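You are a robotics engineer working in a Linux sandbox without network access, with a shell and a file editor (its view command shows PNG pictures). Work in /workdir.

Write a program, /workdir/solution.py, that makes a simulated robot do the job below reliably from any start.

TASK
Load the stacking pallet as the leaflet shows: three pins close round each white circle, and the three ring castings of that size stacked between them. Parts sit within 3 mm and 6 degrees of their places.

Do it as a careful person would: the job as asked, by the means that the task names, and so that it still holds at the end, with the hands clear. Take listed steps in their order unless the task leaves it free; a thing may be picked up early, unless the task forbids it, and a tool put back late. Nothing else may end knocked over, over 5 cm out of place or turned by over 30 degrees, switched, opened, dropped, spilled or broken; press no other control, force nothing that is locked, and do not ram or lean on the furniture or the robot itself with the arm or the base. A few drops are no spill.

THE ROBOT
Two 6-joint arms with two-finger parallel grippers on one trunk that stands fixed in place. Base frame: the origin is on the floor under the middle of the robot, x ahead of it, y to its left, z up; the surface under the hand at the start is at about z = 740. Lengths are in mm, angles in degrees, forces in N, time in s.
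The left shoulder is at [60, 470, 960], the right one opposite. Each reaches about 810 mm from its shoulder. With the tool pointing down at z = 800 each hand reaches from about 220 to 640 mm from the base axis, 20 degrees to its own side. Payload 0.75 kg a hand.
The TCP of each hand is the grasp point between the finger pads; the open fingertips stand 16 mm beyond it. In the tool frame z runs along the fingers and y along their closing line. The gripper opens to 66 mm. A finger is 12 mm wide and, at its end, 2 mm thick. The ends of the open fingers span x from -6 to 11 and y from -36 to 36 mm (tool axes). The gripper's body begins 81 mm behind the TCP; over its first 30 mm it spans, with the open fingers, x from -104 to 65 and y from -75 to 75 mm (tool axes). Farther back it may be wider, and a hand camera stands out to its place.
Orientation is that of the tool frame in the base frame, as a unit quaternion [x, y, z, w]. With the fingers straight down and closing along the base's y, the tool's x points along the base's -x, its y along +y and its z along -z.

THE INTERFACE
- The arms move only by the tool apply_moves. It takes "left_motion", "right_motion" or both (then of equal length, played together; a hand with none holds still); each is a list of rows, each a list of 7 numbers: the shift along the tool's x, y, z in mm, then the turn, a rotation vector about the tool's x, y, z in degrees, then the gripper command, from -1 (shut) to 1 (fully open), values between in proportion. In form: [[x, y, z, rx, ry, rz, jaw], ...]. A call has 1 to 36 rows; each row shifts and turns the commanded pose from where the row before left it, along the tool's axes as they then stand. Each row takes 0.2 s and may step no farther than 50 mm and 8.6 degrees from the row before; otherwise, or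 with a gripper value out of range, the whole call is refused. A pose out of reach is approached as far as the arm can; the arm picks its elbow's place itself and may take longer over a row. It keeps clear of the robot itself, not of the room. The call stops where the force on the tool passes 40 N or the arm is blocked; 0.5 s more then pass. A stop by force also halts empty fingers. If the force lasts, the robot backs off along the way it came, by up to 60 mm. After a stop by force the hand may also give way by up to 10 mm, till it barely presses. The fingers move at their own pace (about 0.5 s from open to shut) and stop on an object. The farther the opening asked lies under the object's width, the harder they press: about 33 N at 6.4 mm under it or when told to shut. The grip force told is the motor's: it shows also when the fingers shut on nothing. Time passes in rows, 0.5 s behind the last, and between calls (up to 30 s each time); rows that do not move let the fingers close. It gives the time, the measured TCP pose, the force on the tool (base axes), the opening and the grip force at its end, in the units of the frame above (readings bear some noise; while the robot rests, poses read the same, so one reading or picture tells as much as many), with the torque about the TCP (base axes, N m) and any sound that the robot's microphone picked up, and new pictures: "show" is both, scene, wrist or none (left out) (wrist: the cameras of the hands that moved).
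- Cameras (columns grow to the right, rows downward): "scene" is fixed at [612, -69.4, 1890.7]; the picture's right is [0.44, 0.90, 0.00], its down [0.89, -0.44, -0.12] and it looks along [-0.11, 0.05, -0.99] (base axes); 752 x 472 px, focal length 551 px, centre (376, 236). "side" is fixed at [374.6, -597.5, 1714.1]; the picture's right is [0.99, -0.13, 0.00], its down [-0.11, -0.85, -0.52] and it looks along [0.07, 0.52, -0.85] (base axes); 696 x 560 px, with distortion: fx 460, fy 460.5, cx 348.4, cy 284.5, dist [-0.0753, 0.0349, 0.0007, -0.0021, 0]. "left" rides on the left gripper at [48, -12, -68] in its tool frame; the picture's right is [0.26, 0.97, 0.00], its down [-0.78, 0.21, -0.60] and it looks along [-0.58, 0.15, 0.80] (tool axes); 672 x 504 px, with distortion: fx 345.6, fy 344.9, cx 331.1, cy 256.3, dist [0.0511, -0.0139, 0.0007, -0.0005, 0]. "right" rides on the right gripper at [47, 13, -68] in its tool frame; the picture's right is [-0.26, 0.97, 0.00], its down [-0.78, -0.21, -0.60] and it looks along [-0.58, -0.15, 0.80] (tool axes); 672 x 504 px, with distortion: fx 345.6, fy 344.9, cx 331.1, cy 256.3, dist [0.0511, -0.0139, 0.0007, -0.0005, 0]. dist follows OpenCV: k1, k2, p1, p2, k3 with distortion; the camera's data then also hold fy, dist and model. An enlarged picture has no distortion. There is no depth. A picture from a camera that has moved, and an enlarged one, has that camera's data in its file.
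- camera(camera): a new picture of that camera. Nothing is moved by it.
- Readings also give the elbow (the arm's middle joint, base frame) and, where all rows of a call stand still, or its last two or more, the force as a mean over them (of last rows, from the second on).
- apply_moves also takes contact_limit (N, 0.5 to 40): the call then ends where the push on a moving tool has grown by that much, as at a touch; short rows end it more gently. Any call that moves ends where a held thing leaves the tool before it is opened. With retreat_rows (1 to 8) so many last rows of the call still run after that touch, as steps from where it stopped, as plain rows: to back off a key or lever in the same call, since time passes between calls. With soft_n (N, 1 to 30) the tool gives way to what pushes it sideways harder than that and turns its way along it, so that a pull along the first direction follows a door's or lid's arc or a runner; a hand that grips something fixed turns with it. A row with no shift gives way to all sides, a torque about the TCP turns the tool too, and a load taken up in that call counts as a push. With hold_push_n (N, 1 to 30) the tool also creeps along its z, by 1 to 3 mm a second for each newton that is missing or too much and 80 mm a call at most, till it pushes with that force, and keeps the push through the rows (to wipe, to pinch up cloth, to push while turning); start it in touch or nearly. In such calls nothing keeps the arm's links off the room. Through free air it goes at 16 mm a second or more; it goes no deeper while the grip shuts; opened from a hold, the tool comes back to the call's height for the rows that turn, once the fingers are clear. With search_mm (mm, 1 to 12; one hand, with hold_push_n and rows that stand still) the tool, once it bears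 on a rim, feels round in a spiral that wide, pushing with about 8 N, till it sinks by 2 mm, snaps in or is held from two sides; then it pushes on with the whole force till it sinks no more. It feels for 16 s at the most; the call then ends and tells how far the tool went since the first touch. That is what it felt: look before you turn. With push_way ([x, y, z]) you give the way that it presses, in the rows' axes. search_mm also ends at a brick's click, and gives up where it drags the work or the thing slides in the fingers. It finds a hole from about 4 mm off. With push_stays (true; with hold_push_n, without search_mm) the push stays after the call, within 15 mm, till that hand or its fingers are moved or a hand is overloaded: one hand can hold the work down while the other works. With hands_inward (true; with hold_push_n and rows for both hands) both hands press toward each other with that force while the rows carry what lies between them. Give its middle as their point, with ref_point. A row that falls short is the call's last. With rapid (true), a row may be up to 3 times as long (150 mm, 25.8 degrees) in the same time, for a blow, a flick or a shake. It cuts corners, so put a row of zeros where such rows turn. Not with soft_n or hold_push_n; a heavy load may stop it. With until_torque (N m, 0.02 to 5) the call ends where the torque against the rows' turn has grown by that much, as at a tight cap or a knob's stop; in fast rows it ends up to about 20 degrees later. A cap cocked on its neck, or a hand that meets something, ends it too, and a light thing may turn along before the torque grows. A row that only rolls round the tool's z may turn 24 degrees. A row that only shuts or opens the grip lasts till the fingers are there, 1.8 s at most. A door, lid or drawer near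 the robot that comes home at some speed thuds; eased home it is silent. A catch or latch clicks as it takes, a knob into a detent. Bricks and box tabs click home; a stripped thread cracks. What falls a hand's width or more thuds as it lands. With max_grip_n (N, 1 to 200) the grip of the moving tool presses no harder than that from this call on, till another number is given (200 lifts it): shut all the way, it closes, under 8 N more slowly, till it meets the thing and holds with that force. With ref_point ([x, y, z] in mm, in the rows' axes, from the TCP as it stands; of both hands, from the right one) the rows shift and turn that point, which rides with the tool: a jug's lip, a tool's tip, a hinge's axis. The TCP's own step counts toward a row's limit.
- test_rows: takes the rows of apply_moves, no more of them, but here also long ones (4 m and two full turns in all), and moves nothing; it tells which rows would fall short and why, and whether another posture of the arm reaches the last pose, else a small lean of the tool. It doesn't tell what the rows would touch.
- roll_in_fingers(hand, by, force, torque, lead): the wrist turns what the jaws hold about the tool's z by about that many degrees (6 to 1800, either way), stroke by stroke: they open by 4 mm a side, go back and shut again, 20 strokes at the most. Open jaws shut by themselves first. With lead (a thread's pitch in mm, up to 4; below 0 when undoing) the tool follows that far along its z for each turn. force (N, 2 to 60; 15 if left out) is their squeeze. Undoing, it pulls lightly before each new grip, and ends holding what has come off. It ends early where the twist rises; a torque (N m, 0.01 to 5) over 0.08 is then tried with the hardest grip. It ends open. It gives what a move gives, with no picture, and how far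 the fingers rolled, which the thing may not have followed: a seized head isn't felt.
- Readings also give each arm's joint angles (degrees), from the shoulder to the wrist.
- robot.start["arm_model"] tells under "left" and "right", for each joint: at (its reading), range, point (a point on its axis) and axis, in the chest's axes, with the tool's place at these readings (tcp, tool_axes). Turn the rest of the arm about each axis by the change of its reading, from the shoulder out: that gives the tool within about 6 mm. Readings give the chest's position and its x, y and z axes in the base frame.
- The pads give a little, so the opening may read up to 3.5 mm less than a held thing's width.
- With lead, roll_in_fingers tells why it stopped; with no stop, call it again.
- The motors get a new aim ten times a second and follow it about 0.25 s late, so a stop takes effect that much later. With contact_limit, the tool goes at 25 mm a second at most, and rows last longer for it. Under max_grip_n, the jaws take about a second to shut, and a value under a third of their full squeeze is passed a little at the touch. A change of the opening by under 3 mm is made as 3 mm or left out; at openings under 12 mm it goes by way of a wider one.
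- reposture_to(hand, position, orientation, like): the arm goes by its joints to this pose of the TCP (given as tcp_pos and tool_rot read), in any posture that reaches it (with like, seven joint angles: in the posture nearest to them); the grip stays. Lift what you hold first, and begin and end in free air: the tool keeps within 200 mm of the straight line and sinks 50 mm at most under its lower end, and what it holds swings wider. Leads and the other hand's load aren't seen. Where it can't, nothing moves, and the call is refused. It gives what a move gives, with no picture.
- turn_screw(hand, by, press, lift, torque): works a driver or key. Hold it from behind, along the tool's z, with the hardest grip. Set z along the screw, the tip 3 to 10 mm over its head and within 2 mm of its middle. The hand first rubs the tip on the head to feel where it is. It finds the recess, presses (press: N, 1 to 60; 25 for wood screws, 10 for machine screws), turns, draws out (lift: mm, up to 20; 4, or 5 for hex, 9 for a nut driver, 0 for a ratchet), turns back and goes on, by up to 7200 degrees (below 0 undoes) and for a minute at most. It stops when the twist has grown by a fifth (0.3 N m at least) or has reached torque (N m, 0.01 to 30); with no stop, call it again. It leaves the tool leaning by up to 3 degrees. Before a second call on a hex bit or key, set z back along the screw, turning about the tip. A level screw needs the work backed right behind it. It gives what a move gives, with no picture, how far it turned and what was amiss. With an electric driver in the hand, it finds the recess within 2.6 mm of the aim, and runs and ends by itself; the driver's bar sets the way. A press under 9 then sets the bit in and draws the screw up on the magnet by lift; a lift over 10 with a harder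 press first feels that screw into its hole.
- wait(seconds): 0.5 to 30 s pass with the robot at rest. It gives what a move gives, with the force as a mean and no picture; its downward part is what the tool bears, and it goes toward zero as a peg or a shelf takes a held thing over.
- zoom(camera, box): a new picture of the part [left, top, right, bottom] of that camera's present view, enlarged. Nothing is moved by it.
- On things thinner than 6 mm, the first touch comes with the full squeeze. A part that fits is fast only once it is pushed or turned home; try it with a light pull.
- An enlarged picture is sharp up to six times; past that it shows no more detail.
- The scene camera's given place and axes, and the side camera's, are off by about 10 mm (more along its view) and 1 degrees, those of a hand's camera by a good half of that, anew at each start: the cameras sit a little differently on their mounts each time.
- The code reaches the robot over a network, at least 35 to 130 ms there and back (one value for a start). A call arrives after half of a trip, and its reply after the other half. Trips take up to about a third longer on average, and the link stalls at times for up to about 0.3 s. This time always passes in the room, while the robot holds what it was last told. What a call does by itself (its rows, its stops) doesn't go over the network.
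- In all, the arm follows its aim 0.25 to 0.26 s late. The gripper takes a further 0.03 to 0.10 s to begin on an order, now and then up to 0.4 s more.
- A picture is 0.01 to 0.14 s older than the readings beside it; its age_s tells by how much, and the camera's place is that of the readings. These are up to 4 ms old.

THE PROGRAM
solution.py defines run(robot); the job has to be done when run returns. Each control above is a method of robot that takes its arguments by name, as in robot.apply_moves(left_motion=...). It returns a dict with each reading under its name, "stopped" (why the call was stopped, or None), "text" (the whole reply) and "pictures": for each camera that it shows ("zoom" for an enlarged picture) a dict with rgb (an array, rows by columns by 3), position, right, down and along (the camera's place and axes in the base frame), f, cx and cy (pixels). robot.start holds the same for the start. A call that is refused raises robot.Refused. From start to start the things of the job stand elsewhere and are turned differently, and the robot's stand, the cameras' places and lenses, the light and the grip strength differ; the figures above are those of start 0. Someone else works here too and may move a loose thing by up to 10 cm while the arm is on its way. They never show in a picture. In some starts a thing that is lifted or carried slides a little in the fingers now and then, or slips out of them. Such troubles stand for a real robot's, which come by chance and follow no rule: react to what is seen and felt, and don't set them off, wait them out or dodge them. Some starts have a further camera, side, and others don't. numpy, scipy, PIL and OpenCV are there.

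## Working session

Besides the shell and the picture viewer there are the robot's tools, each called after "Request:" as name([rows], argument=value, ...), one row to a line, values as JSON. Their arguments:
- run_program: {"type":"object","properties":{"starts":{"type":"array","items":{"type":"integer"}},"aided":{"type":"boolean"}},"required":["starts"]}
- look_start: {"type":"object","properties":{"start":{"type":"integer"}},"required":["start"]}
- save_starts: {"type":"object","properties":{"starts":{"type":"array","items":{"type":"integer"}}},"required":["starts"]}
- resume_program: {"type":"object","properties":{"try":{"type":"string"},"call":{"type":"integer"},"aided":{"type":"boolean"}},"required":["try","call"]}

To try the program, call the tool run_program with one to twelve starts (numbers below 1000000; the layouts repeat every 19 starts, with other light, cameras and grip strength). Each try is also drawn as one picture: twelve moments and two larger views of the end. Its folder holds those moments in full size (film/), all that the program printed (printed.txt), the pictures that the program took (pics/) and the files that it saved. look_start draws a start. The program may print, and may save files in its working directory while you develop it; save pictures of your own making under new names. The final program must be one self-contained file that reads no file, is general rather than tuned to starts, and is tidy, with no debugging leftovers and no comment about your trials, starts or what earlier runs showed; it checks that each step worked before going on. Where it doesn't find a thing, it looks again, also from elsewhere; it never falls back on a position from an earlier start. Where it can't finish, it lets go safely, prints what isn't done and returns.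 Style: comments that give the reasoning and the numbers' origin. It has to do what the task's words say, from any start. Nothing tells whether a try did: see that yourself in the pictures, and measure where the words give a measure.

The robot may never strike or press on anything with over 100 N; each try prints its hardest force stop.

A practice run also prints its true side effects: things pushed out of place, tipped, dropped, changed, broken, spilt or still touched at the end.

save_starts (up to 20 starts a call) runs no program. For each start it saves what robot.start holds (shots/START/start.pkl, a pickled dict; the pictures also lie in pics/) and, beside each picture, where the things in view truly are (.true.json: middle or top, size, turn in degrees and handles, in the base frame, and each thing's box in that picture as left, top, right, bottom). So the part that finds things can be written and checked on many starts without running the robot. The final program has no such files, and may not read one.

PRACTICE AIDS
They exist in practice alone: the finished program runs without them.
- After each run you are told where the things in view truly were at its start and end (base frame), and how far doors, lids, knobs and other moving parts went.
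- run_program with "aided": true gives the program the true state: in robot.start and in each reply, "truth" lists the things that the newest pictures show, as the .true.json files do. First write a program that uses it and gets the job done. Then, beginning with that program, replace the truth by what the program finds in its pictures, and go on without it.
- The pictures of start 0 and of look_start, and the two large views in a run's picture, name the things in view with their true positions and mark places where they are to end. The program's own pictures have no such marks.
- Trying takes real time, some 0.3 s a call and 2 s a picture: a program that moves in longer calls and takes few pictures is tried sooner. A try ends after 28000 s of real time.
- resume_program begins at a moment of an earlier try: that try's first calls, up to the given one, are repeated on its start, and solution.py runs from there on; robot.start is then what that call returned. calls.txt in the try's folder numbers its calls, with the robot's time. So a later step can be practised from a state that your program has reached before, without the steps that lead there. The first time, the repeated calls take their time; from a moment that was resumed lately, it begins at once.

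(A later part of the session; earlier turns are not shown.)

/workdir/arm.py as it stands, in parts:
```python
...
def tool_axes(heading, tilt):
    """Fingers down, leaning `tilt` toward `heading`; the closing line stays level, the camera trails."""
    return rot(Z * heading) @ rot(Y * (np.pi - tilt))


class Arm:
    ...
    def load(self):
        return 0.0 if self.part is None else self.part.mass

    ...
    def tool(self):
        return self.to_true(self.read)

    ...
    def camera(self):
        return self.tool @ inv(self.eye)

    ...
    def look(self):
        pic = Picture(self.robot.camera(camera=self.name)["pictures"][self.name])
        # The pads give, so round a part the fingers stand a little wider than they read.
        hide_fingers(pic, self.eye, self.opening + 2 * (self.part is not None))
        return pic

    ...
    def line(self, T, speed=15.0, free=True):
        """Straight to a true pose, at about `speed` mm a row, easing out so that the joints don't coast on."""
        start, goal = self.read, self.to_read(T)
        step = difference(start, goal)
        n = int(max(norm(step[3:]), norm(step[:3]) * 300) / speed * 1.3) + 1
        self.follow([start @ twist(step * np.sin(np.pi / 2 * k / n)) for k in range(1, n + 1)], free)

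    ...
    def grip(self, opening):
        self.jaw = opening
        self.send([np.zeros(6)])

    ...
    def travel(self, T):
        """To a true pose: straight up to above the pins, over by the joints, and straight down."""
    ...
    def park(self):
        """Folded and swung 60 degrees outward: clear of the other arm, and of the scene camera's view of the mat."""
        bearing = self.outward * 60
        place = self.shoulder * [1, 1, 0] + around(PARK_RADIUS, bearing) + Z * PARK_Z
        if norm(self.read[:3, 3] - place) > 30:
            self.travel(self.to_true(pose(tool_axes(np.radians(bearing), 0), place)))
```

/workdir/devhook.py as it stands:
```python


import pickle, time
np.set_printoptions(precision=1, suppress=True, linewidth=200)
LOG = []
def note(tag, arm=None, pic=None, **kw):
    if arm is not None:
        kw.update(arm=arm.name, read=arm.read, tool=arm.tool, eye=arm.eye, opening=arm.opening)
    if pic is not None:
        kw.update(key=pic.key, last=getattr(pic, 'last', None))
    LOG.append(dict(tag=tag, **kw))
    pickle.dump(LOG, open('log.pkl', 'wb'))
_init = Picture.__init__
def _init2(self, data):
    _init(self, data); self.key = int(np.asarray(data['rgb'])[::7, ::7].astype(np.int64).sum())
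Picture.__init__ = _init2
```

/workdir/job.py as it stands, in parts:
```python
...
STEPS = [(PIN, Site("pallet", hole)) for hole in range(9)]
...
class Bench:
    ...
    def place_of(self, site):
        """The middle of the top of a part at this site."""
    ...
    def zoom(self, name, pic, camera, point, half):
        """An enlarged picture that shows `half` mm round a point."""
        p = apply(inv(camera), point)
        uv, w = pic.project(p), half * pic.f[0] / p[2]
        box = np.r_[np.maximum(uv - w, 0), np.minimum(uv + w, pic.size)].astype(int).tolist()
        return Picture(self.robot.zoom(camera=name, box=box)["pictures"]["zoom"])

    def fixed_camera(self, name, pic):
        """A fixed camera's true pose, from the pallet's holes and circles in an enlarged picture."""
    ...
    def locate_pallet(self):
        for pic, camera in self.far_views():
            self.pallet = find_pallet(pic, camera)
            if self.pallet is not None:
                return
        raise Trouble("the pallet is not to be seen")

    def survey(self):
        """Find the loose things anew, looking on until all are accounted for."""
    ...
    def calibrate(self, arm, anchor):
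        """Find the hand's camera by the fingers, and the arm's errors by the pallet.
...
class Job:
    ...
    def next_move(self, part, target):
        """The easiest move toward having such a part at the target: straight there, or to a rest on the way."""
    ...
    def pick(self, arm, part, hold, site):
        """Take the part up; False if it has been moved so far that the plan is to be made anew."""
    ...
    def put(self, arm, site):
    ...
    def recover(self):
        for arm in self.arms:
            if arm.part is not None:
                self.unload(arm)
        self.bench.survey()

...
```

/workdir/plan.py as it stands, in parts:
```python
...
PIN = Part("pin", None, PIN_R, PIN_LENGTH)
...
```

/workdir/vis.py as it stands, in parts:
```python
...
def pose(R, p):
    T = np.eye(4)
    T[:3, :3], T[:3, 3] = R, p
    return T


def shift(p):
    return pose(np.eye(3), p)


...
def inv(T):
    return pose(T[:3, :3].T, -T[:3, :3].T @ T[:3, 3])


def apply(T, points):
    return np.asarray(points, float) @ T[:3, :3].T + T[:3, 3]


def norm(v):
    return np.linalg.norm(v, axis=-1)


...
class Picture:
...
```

```bash
cd /workdir && sed -n 392,475p vis.py; cat t2.py t3.py t10.py; ls runs
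```

```text
    dark = np.clip(cv2.GaussianBlur(filled - light, (0, 0), 1.5), 0, 0.45) / 0.45 * seen
    n = 95  # cells: room for the hole farthest from the middle
    dark = np.pad(dark, n).astype(np.float32)
    best = (0,)
    for yaw in np.radians(np.arange(-180, 180, 1.5)):
        cells = np.round(apply(flat_pose(0, 0, 0, yaw), HOLES)[:, :2] / step).astype(int) + n
        score = sum(dark[i:i + len(xs), j:j + len(ys)] for i, j in cells)
        # Of placings that score alike, take the one amid them.
        i, j = np.unravel_index(cv2.GaussianBlur(score, (0, 0), 1.0).argmax(), score.shape)
        best = max(best, (score[i - 1:i + 2, j - 1:j + 2].sum() / 9, xs[i], ys[j], yaw))
    return flat_pose(best[1], best[2], z, best[3]) if best[0] > 0.55 * len(HOLES) else None


def dark_spots(pic):
    """Middles and lengths (pixels) of the dark ellipses in a picture."""
    half = cv2.resize(pic.light, None, fx=0.5, fy=0.5, interpolation=cv2.INTER_AREA)
    filled = cv2.morphologyEx(half, cv2.MORPH_CLOSE, cv2.getStructuringElement(cv2.MORPH_ELLIPSE, (31, 31)))
    depth = cv2.resize(filled, tuple(pic.size)) - pic.light
    spots = []
    for level in (0.35, 0.6):
        for contour in cv2.findContours((depth > level).astype(np.uint8), cv2.RETR_LIST, cv2.CHAIN_APPROX_NONE)[0]:
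            if len(contour) >= 10:
                centre, axes, _ = cv2.fitEllipse(contour)
                round_enough = cv2.contourArea(contour) > 0.85 * np.pi / 4 * axes[0] * axes[1] and axes[0] > 0.2 * axes[1]
                if round_enough and all(norm(np.subtract(centre, s[:2])) > s[2] / 2 for s in spots):
                    spots.append([*centre, axes[1]])
    return np.array(spots).reshape(-1, 3)


def match_holes(pic, prior, doubt, holes):
    """Try each dark spot as each hole near it; return the pose that explains most spots, or None."""
    spots = dark_spots(pic)
    if len(spots) < 3:
        return None
    best, best_score = None, 2.0
    expected = apply(prior, holes)
    rays = pic.rays(spots[:, :2])
    both_ways = np.tile(np.eye(2), (len(holes), 1))
    for hole, point in zip(holes, expected):
        if not pic.visible(pic.project(point), -40):
            continue
        way = point / norm(point)
        gate = (5 + 2.5 * np.sqrt(np.trace(carried(shift(-hole), doubt)[3:, 3:]))) / norm(point)
        for ray in rays[rays @ way > np.cos(gate)]:
            T = pose(turn_onto(way, ray), 0) @ prior
            for reach in (9.0, 6.0, 3.0):
                points = apply(T, holes)
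                per_mm = pic.f[0] / np.maximum(points[:, 2], 1)
                gap = norm(pic.project(points)[:, None] - spots[:, :2]) / per_mm[:, None]
                gap[np.abs(np.log(spots[:, 2] / (2 * HOLE_R * per_mm[:, None]))) > 0.6] = np.inf
                near = gap.min(1) < reach
                if near.sum() < 3:
                    break
                matches = (np.repeat(holes, 2, 0), np.repeat(spots[gap.argmin(1), :2], 2, 0), both_ways, np.repeat(near / 2, 2))
                T, r, _ = solve_pose(pic, T, matches, prior, doubt, 3 * reach, rounds=2)
            else:
                d = difference(prior, T)
                score = np.sum(near / (1 + (norm(r.reshape(-1, 2)) / per_mm) ** 2)) - 0.05 * d @ np.linalg.solve(doubt, d)
                if score > best_score:
                    best, best_score = T, score
    return best


def white_line(pic):
    def response(read, per_mm):
        half = LINE_WIDTH / 2 * per_mm + 1.0
        middle = (read(pic.light, 0.0) + read(pic.light, half / 2) + read(pic.light, -half / 2)) / 3
        a, b = read(pic.light, half + 1), read(pic.light, -half - 1)
        return middle - (a + b) / 2 - 0.5 * np.maximum(np.abs(a - b) - 0.06, 0) * 2
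    return response


def fit_pallet(pic, T, prior, doubt, holes, reaches=(6, 3, 2)):
    """Refine the pallet's pose (to camera) on its white circles, the rims of these holes and its edges."""
    circles = join([circle_outline(c, r - LINE_WIDTH / 2, 72) for c, r in zip(CIRCLES, RING_R)])
    rims = join([circle_outline(h, HOLE_R, 20) for h in holes])
    # The far half of a chamfer faces the camera and may be as light as the top: there the dark begins 1 mm lower and farther in.
    sight = rims[0] - inv(T)[:3, 3]
    facing = np.sum(sight * rims[1], 1) / norm(sight)
    rims[0] = rims[0] - np.outer(facing > 0, Z) - rims[1] * (facing > 0)[:, None]
    weight = np.where(facing < -0.15, 0.5, 0.1)

    def search(T, reach):
        return join([search_across(pic, T, circles, reach, white_line(pic), 0.03),
from dev import *
import solution as S
from solution import *
import sys,io,contextlib
class Rb: pass
LAY=pickle.load(open('layouts.pkl','rb'))
for i in map(int,sys.argv[1:]):
    r=Rb(); r.start=pickle.load(open(f'shots/{i}/start.pkl','rb'))
    job=Job(r); b=job.bench; R,b.pallet,L=LAY[i]
    for a in job.arms: a.leaflet=L
    T=truth(i); pins=[t for t in T if 'pin' in t['name']]; c=np.mean([t['centre'] for t in pins],0)
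    b.block=flat_pose(c[0],c[1],762,np.radians(pins[0]['yaw']))
    b.things+=[(RINGS[s],Site('mat',tuple(p))) for s,p in R]
    print('start',i,end=': '); t0=time.time()
    for part,target in STEPS:
        try:
          while (part,target) not in b.things:
            with contextlib.redirect_stdout(io.StringIO()): m=job.next_move(part,target)
            b.things.remove((part,m.source))
            d=job.upright(m.arm,part,m.hold,m.target,False)[1]
            print('%s%.0f:%.1f%s'%(m.arm.name[0],np.degrees(np.arccos(-m.hold[2,2])),m.cost,'d%.0f'%d if d>1 else ''),end=' ' if m.target==target else '>')
            b.things.append((part,m.target))
        except Trouble as e: print('TROUBLE',e)
    print('%.0f s'%(time.time()-t0))
import sys; from dev import *
L=runlog(sys.argv[1]); tag=sys.argv[2]; idx=[int(x) for x in sys.argv[3].split(',')]
S=[l for l in L if l['tag']==tag]
ims=[]
for i in idx:
    l=S[i]; p=getpic(l); ims.append(showfit(p,s=1) if l.get('last') is not None else canvas(p,1))
cv2.imwrite('v/a.png',tile(ims,int(sys.argv[4]) if len(sys.argv)>4 else 3))
print(len(S))
from dev import *; from vis import *; import sys
def desc(held,T):
    # turn, slide, lateral at spigot
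    d=inv(held)@T; a=apply(inv(held),GRIP_POINT); b=apply(inv(T),GRIP_POINT)
    return '%5.1f %5.1f'%(np.degrees(np.arctan2(d[0,2],d[2,2])),b[2]-a[2])
allr=[]
for d in sys.argv[1:]:
    last=None; k=0
    for l in runlog(d):
        if l['tag']in('block','pin'): last=None
        if l['tag']=='held' and l['part']=='pin':
            first=last is None
            if first: last=l['hold']; base=in_middle_plane(inv(last))
            p=getpic(l); f=find_held_pin(p,l['eye'],last); s,m,_=find_held_pin.both
            T=inv(l['eye'])@f.pose
            t=np.degrees(np.arccos(-l['hold'][2,2]))
            print(('\n%s %3d %s%2.0f '%(d[5:],k,l['arm'][0],t) if first else '')+'| %d/%d %.2f%s %s'%(s.hits,m.hits,f.share,'*' if f is m else ' ',desc(base,T)),end='')
            if f.share>0.5: last=inv(f.pose)@l['eye']
            k+=1
002_start14
003_start2
004_start2
005_start2
006_start2
006_start6
007_start0
008_start0
009_start0
009_start6
010_start6
011_start6
012_start6
013_start0
013_start1
014_start0
014_start1
015_start0
015_start1
016_start0
016_start1
017_start0
017_start1
018_start10
018_start17
018_start3
018_start5
```

```bash
cd /workdir && ls runs/018_start17 runs/018_start17/film; grep -n -B12 -A14 "slipped" runs/018_start17/printed.txt | cut -c1-220 | head -90; grep -c . runs/018_start17/printed.txt; cat shots/17/pics/*scene*.true.json | head -c 1500
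```

```text
runs/018_start17:
calls.txt
film
film.png
keys.pkl
log.pkl
pics
printed.txt
solution.py

runs/018_start17/film:
00_0s.png
01_34s.png
02_87s.png
03_127s.png
04_181s.png
05_279s.png
06_377s.png
07_592s.png
08_669s.png
09_674s.png
10_680s.png
11_683s.png
102-  held 46 0.85 [-0.2  0.4] [0.2 0.1 0.2]
103-  pallet True 121 0.8 [-0.1 -0.  -0.1] [ 0.6 -0.2 -0.1]
104-  feel [ 0.5  0.5 -8.5]
105-  push [  1.8   0.5 -15.9]
106-  pallet True 120 0.89 [-0.  0.  0.] [0.1 0.1 0.1]
107-  pin 59 0.94 [ 0.1 -0.4] [-0.2  0.  -0.1]
108-plan pin Site(kind='pallet', at=1) direct inf whole 2.9 right tilt 24 block 5 -> pallet 12
109-  block 58 1.0 [0.8] [-2.7  1. ]
110-  block 35 1.0 [0.] [0. 0.]
111-  pin 62 0.98 [-0.2 -0.1] [ 0.5 -0.6 -1. ]
112-  grip at [ 0.4 -0.5 -0.2]
113-CUT right stopped in row 6 (right hand): the held thing left the tool; the commanded pose is now the measured one [] 0.0 [ 385.4 -208.4  830.9]
114:TROUBLE the pin slipped out of the right hand
115-  survey 0.85 [(0, 553.0, 447.0), (0, 416.0, -407.0), (1, 523.0, -400.0), (1, 547.0, 332.0), (1, 436.0, 375.0), (2, 680.0, 234.0), (2, 679.0, -209.0), (2, 773.0, 379.0), (0, 420.0, 212.0)]
116-plan pin Site(kind='pallet', at=1) direct inf whole 3.0 right tilt 24 block 1 -> pallet 12
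117-  block 67 0.89 [0.9] [-2.3  0.6]
118-  block 38 0.97 [0.] [0.1 0. ]
119-  pin 59 0.94 [-0.1  0.4] [ 0.8 -0.  -1.3]
120-  grip at [ 0.9 -0.2  0.1]
121-  lifted 12.9 12.9 32.8
122-  held 60 0.88 [ 0.8 -0.9] [ 0.2 -0.3 -0.2]
123-  held 63 0.93 [-0.2  0.1] [ 0.3  0.1 -0.2]
124-  pallet True 417 0.91 [ 0.  -0.1 -0.1] [-0.2  0.1  0.4]
125-  held 61 0.9 [0.1 0.2] [ 0.3 -0.1 -0.1]
126-  pallet True 308 0.87 [-0.1 -0.  -0. ] [ 0.2  0.5 -0. ]
127-  feel [ 1.7 -0.1 -3. ]
128-  feel [ 0.8 -0.3 -5.5]
129-  push [  0.7  -0.1 -17.1]
130-  pallet True 376 0.9 [-0. -0.  0.] [ 0.  -0.1  0. ]
131-  pin 54 0.86 [ 0.  -0.1] [ 0.4  0.3 -1.8]
132-plan pin Site(kind='pallet', at=1) direct 0.2 whole 0.2 left tilt 27 pallet 12 -> pallet 1
133-  pallet True 455 0.94 [ 0.1 -0.1  0.1] [-0.6  0.1  0.2]
134-  pallet True 326 0.93 [-0.   0.  -0.1] [-0. -0.  0.]
135-  pin 59 0.94 [-0.3 -0.3] [-0.  -0.2 -1.1]
136-  grip at [0.5 0.4 0. ]
137-  lifted 12.6 12.9 33.5
138-  held 22 0.39 [-0.3  2.2] [ 0.9  0.1 -0.1]
139-CUT left stopped in row 5 (left hand): the held thing left the tool; the commanded pose is now the measured one [] 0.0 [465.6  -2.2 903.2]
140:TROUBLE the pin slipped out of the left hand
141-  survey 0.84 [(0, 553.0, 447.0), (0, 416.0, -408.0), (1, 523.0, -401.0), (1, 547.0, 332.0), (1, 436.0, 375.0), (2, 680.0, 234.0), (2, 773.0, 379.0), (2, 679.0, -209.0), (0, 420.0, 212.0)]
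142-plan pin Site(kind='pallet', at=1) direct inf whole 2.8 right tilt 24 block 0 -> pallet 12
143-  block 58 0.89 [-0.4] [-2.3  2.2]
144-  block 49 0.86 [-0.] [-0. -0.]
145-  pin 48 0.76 [0.1 0.4] [ 1.   0.  -0.7]
146-  grip at [0.1 0.1 0.1]
147-  lifted 12.6 12.6 33.5
148-  held 53 0.82 [ 0.4 -1. ] [ 0.4 -0.2  0.3]
149-  held 58 0.88 [-0.2  0.6] [ 0.6  0.1 -0.3]
150-  pallet True 400 0.88 [0.1 0.  0. ] [-0.2  0.3 -0. ]
151-  held 55 0.85 [0.1 0.1] [ 0.3 -0.1 -0.1]
152-  pallet True 305 0.85 [ 0. -0. -0.] [0.4 0.4 0.5]
153-  feel [ 1.5  0.2 -4.5]
154-  push [  1.5  -0.  -16.9]
268
{"time_s": 0.0, "things": [{"name": "locating pin", "centre": [353.0, -185.0, 781.0], "size": [14.0, 14.0, 71.0], "yaw": -115.0, "tilt": 0, "foot_top_z": [746.0, 817.0], "box": [441, 175, 450, 188]}, {"name": "locating pin", "centre": [334.0, -224.0, 781.0], "size": [14.0, 14.0, 71.0], "yaw": -115.0, "tilt": 0, "foot_top_z": [746.0, 817.0], "box": [457, 165, 466, 178]}, {"name": "locating pin", "centre": [315.0, -264.0, 781.0], "size": [14.0, 14.0, 71.0], "yaw": -115.0, "tilt": 0, "foot_top_z": [746.0, 817.0], "box": [472, 154, 482, 167]}, {"name": "locating pin", "centre": [393.0, -204.0, 781.0], "size": [14.0, 14.0, 71.0], "yaw": -115.0, "tilt": 0, "foot_top_z": [746.0, 817.0], "box": [430, 160, 439, 173]}, {"name": "locating pin", "centre": [374.0, -243.0, 781.0], "size": [14.0, 14.0, 71.0], "yaw": -115.0, "tilt": 0, "foot_top_z": [746.0, 817.0], "box": [445, 149, 455, 163]}, {"name": "locating pin", "centre": [355.0, -283.0, 781.0], "size": [14.0, 14.0, 71.0], "yaw": -115.0, "tilt": 0, "foot_top_z": [746.0, 817.0], "box": [461, 139, 470, 152]}, {"name": "locating pin", "centre": [433.0, -223.0, 781.0], "size": [14.0, 14.0, 71.0], "yaw": -115.0, "tilt": 0, "foot_top_z": [746.0, 817.0], "box":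 [419, 144, 427, 158]}, {"name": "locating pin", "centre": [414.0, -262.0, 781.0], "size": [14.0, 14.0, 71.0], "yaw": -115.0, "tilt": 0, "foot_top_z": [746.0, 817.0], "box": [434, 134, 443, 148]}, {"name": "locating pin", "centre": [395.0, -302.0, 781.0], "size": [14.0, 14.0, 71.0], "y
```

View /workdir/runs/018_start17/film.png

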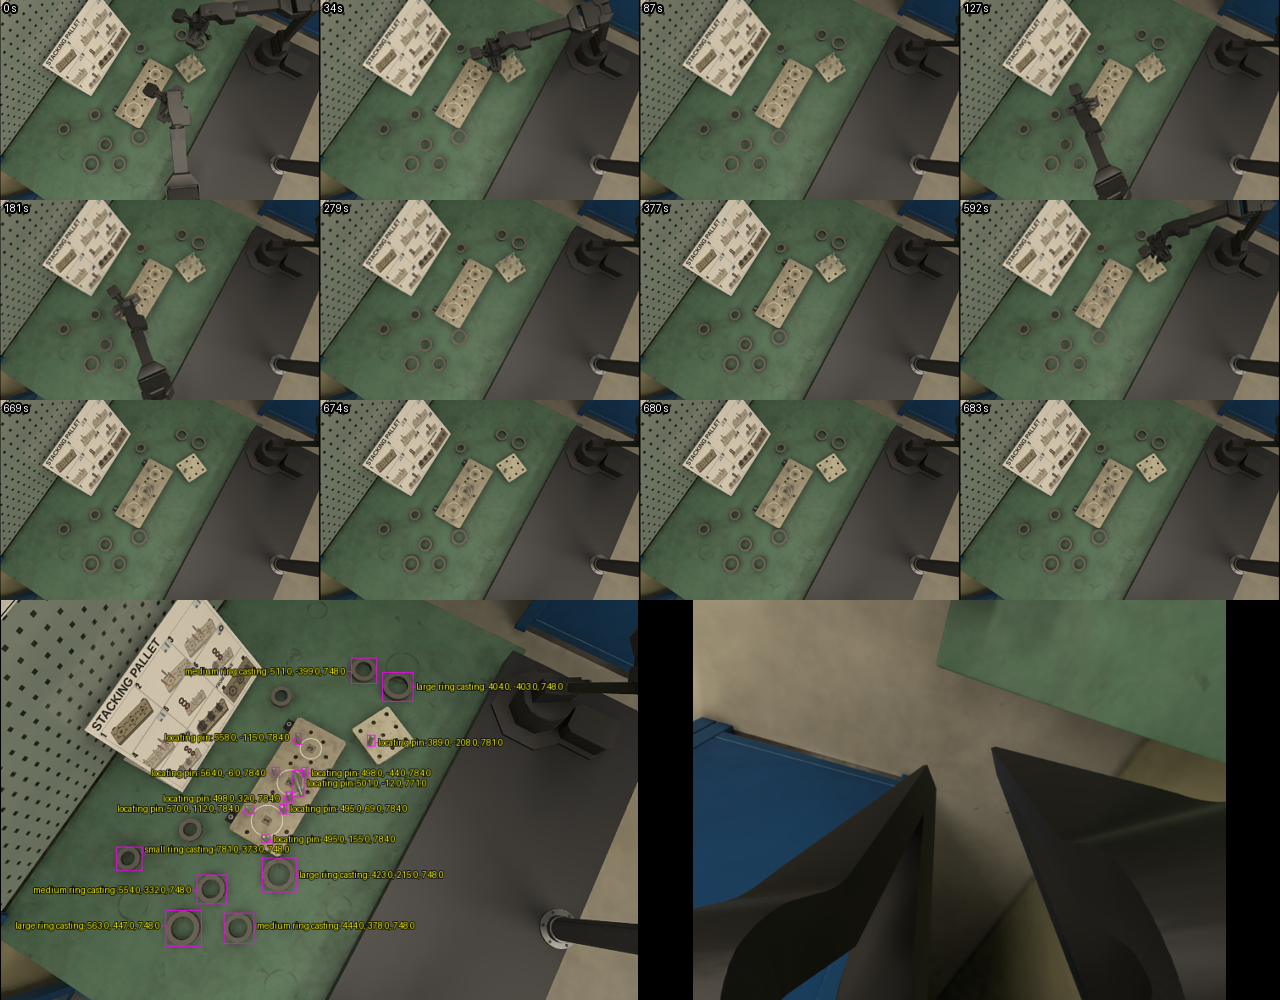

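View /workdir/start0/pics/000_scene.png

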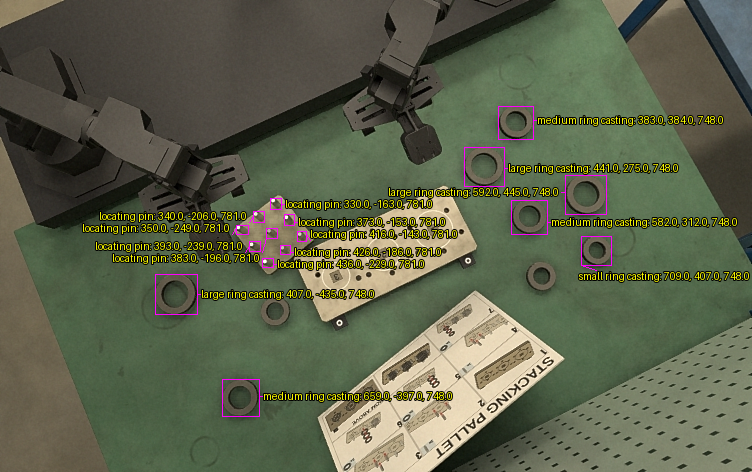

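```bash
cd /workdir && sed -n 372,392p vis.py; python3 -c "
import cv2,glob,json
for f in sorted(glob.glob('runs/018_start17/pics/*zoom*.png')): print(f,cv2.imread(f).shape, json.load(open(f[:-4]+'.json'))['f'])
import pickle,numpy as np
s=pickle.load(open('shots/17/start.pkl','rb')); print(s['arm_model']['left']['range']); print(s.keys())
"; tail -30 runs/018_start17/printed.txt | cut -c1-200; cat exp.py | head -40
```

```text
# The pallet
# ----------------------------------------------------------------------------

def best_placing(image, stamps):
    """Slide each stamp (odd size) over the image: (score, row, column, stamp number) of the best fit."""
    best = (-np.inf,)
    for n, stamp in enumerate(stamps):
        score = cv2.filter2D(image, -1, stamp.astype(np.float32), borderType=cv2.BORDER_CONSTANT)
        i, j = np.unravel_index(score.argmax(), score.shape)
        best = max(best, (score[i, j], i, j, n))
    return best


def find_pallet(pic, camera):
    """The pallet's pose from a far view, by the pattern of its dark holes; None if it isn't seen."""
    step, z = 2.0, TABLE_Z + PALLET_H
    xs, ys = np.arange(230, 850, step), np.arange(-560, 560, step)
    pixels, seen = pic.plan_view(inv(camera) @ shift(Z * z), xs, ys)
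    light = pic.sample(pic.light, pixels)
    filled = cv2.morphologyEx(light, cv2.MORPH_CLOSE, cv2.getStructuringElement(cv2.MORPH_ELLIPSE, (9, 9)))
    dark = np.clip(cv2.GaussianBlur(filled - light, (0, 0), 1.5), 0, 0.45) / 0.45 * seen
runs/018_start17/pics/019_zoom.png (472, 752, 3) 1250.4
[[-175.0, 175.0], [-104.0, 70.0], [0.0, 0.0], [2.0, 178.0], [-175.0, 175.0], [-105.0, 126.0], [-175.0, 175.0]]
dict_keys(['stopped', 'text', 'time', 'left_tcp_pos', 'left_tool_rot', 'left_contact_force', 'left_ft_torque', 'left_opening', 'left_finger_force', 'left_joint angles', 'left_elbow', 'right_tcp_pos', 'right_tool_rot', 'right_contact_force', 'right_ft_torque', 'right_opening', 'right_finger_force', 'right_joint angles', 'right_elbow', 'chest position', 'chest axes', 'pictures', 'arm_model'])
  held 59 0.88 [ 0.  -0.1] [-0.  -0.  -0.2]
  pallet True 235 0.83 [-0.3  0.1  0. ] [-0.7  0.7 -0. ]
  held 59 0.88 [-0.7 -0.4] [-0.7  0.5 -0.8]
  pallet True 128 0.76 [ 0.2  0.  -0. ] [ 0.1  0.4 -0.2]
  feel [ 0.3 -0.2 -6.3]
  push [  0.4  -0.3 -15.7]
  pallet True 143 0.81 [ 0.1 -0.   0. ] [-0.1 -0.1  0.1]
  pin 60 0.95 [-0.3 -0.1] [ 0.   0.1 -0.2]
TROUBLE no pin is to be seen
  survey 0.85 [(0, 416.0, -408.0), (0, 553.0, 447.0), (1, 523.0, -400.0), (1, 547.0, 332.0), (1, 436.0, 375.0), (2, 773.0, 379.0), (2, 680.0, 234.0), (2, 679.0, -209.0), (0, 420.0, 212.0)]
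TROUBLE no pin is to be seen
  survey 0.85 [(0, 553.0, 447.0), (0, 416.0, -408.0), (1, 523.0, -400.0), (1, 547.0, 332.0), (1, 436.0, 375.0), (2, 680.0, 234.0), (2, 773.0, 379.0), (2, 679.0, -209.0), (0, 420.0, 212.0)]
TROUBLE no pin is to be seen
  survey 0.85 [(0, 553.0, 447.0), (0, 416.0, -408.0), (1, 523.0, -401.0), (1, 547.0, 332.0), (1, 436.0, 375.0), (2, 680.0, 234.0), (2, 773.0, 379.0), (2, 679.0, -209.0), (0, 420.0, 212.0)]
TROUBLE no pin is to be seen
  survey 0.85 [(0, 553.0, 447.0), (0, 416.0, -408.0), (1, 523.0, -400.0), (1, 547.0, 332.0), (1, 436.0, 375.0), (2, 680.0, 234.0), (2, 773.0, 379.0), (2, 679.0, -209.0), (0, 420.0, 212.0)]
TROUBLE no pin is to be seen
  survey 0.85 [(0, 416.0, -408.0), (0, 553.0, 447.0), (1, 523.0, -400.0), (1, 547.0, 332.0), (1, 436.0, 375.0), (2, 773.0, 379.0), (2, 680.0, 234.0), (2, 679.0, -209.0), (0, 420.0, 212.0)]
TROUBLE no pin is to be seen
  survey 0.85 [(0, 416.0, -408.0), (0, 553.0, 447.0), (1, 523.0, -401.0), (1, 547.0, 332.0), (1, 436.0, 375.0), (2, 773.0, 379.0), (2, 680.0, 234.0), (2, 679.0, -209.0), (0, 420.0, 212.0)]
TROUBLE no pin is to be seen
  survey 0.85 [(0, 553.0, 447.0), (0, 416.0, -408.0), (1, 523.0, -400.0), (1, 547.0, 332.0), (1, 436.0, 375.0), (2, 773.0, 379.0), (2, 680.0, 234.0), (2, 679.0, -209.0), (0, 420.0, 212.0)]
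TROUBLE no pin is to be seen
  survey 0.85 [(0, 553.0, 447.0), (0, 416.0, -408.0), (1, 523.0, -400.0), (1, 547.0, 332.0), (1, 436.0, 375.0), (2, 773.0, 379.0), (2, 680.0, 234.0), (2, 679.0, -209.0), (0, 420.0, 212.0)]
TROUBLE no pin is to be seen
  survey 0.85 [(0, 553.0, 447.0), (0, 416.0, -407.0), (1, 523.0, -401.0), (1, 547.0, 332.0), (1, 436.0, 375.0), (2, 680.0, 234.0), (2, 773.0, 379.0), (2, 679.0, -209.0), (0, 420.0, 212.0)]
TROUBLE no pin is to be seen
  survey 0.85 [(0, 553.0, 447.0), (0, 416.0, -408.0), (1, 523.0, -400.0), (1, 547.0, 332.0), (1, 436.0, 375.0), (2, 773.0, 379.0), (2, 680.0, 234.0), (2, 679.0, -209.0), (0, 420.0, 212.0)]
NOT DONE no pin came to its place
END 7
def run(robot):
    job = Job(robot)
    for arm in job.arms:
        arm.reposture(arm.read)
    scene = job.survey()
    job.first_look(job.arms[1], True)
    camera = job.pallet @ inv(job.scene_view)
    job.block = find_block(scene, camera, [450, 0], 450, job.pallet)[0]
    job.things = [(PIN, Site("block", k)) for k in range(9)] + [(RINGS[s], Site("mat", tuple(p[:2]))) for s, p in find_rings(scene, camera)]
    job.arms = job.arms[1:]
    site = Site('pallet', 5 if job.pallet[1, 3] > -30 else 3)
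    _, arm, hold, source, _ = job.best_move(PIN, [Site('block', k) for k in range(9)], [site])
    job.pick(arm, PIN, hold, source)
    st = job.stance(arm, job.ground(), PIN, arm.hold, site, False)
    hole = job.place_of(site) - Z * PIN_ABOVE
    H = flat_pose(*hole, st.heading)
    goal = lambda off, up, tip=0: H @ shift([*off, up]) @ pose(rot(-Y * np.radians(tip)), 0) @ shift(Z * PIN_LENGTH) @ arm.hold
    end = lambda: apply(inv(H) @ arm.tool @ inv(arm.hold), [0, 0, -PIN_LENGTH])
    point = lambda: apply(inv(arm.hold), [0, 0, -PIN_LENGTH])
    arm.travel(arm.backed(goal((0, 0), 0))); job.see_pallet(arm)
    arm.travel(goal((0, 0), 10)); job.see_pallet(arm)
    offs = [(2.5, 0), (0, 2.5), (-2.5, 0), (0, -2.5)]
    def hover(off):
        for _ in range(3):
            arm.line(goal(off, 4), 4)
            if norm(end()[:2] - off) < 1.0: break
    for method, off in [('plain', (0, 0))] * 5 + [('servo', o) for o in offs] + [('spiral', o) for o in offs] + [('nudge', o) for o in offs]:
        t = arm.reply['time']
        hover(off); out = [end()]
        arm.line(goal(off, -8), 3, free=False); out.append(end())
        c = np.array(off, float)
        if method == 'servo':
            for k in range(8):
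                if end()[2] < -2.5: break
                c2 = np.clip(c - end()[:2] * 0.8, -8, 8)
                arm.follow([arm.to_read(goal(c + (c2 - c) * u, -8)) for u in (0, 0.33, 0.67, 1)], free=False); c = c2; out.append(end())
        if method == 'nudge':
            for k in range(8):
                if end()[2] < -2.5: break
                c = np.clip(c * 0.5 - end()[:2] * 0.5, -8, 8)
```

```bash
cd /workdir && cp exp.py exp_old.py && cat > exp.py <<'EOF'


def run(robot):
    job = Job(robot); bench = job.bench
    rng = np.random.default_rng(int(robot.start["left_tcp_pos"][0] * 10))
    bench.locate_pallet()
    for arm in job.arms:
        bench.calibrate(arm, arm is job.arms[0]); arm.park()
    bench.survey()
    known = []
    todo = [t for p, t in STEPS if p is PIN]
    for k in range(16):
        try:
            move = job.next_move(PIN, todo[0]); arm = move.arm
            if not job.pick(arm, PIN, move.hold, move.source): continue
            if rng.random() < 0.55:
                job.put(arm, move.target)
                if move.target == todo[0]: todo.pop(0)
                continue
            up = rng.uniform(0, 70); side = rng.uniform(0, 80) if up > 50 else 0
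            way = bench.place_of(move.target) - arm.tool[:3, 3]; way[2] = 0
            arm.line(shift(Z * up + side * way / norm(way)) @ arm.tool, 15)
            at = apply(arm.tool @ inv(arm.hold), [0, 0, -35]); arm.part = None
            arm.grip(arm.opening + 6)
            arm.park()
            reply = robot.camera(camera="scene"); pic = Picture(reply["pictures"]["scene"]); cam = bench.fixed_camera("scene", pic)
            truth = [t for t in reply["truth"] if "pin" in t["name"]]
            odd = [t for t in truth if t["tilt"] > 3]
            print("DROP from", move.source.kind, at, "up %.0f side %.0f" % (up + 30, side), [(t["centre"], t["yaw"], t["tilt"]) for t in odd], len(truth))
            state = dict(P=bench.pallet, B=bench.block, truth=truth, at=at, things=[(p.name, bench.place_of(s)) for p, s in bench.things])
            note("dropfar", None, pic, camera=cam, **state)
            for half in (150, 100):
                z = bench.zoom("scene", pic, cam, np.r_[at[:2], 760], half); note("dropzoom", None, z, camera=cam, **state)
            for t in odd:
                if any(norm(np.subtract(t["centre"], c)) < 3 for c in known): continue
                known.append(t["centre"]); c = np.array(t["centre"])
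                arm = min(job.arms, key=lambda a: norm(a.shoulder - c))
                heading = np.arctan2(*(c - arm.shoulder)[1::-1]); arm.jaw = 33
                for h in (150, 90):
                    arm.travel(pose(tool_axes(heading, 0.15), np.r_[c[:2], 750 + h]))
                    p = arm.look(); note("drophand", arm, p, target=t, **state)
                arm.park()
        except Trouble as e:
            print("TROUBLE", e)
            if "no pin" in str(e): break
            try: job.recover()
            except Trouble: break
EOF
cat vis.py arm.py plan.py job.py devhook.py exp.py > solution.py && python3 -c "import solution"
```

```text
(no output)
```

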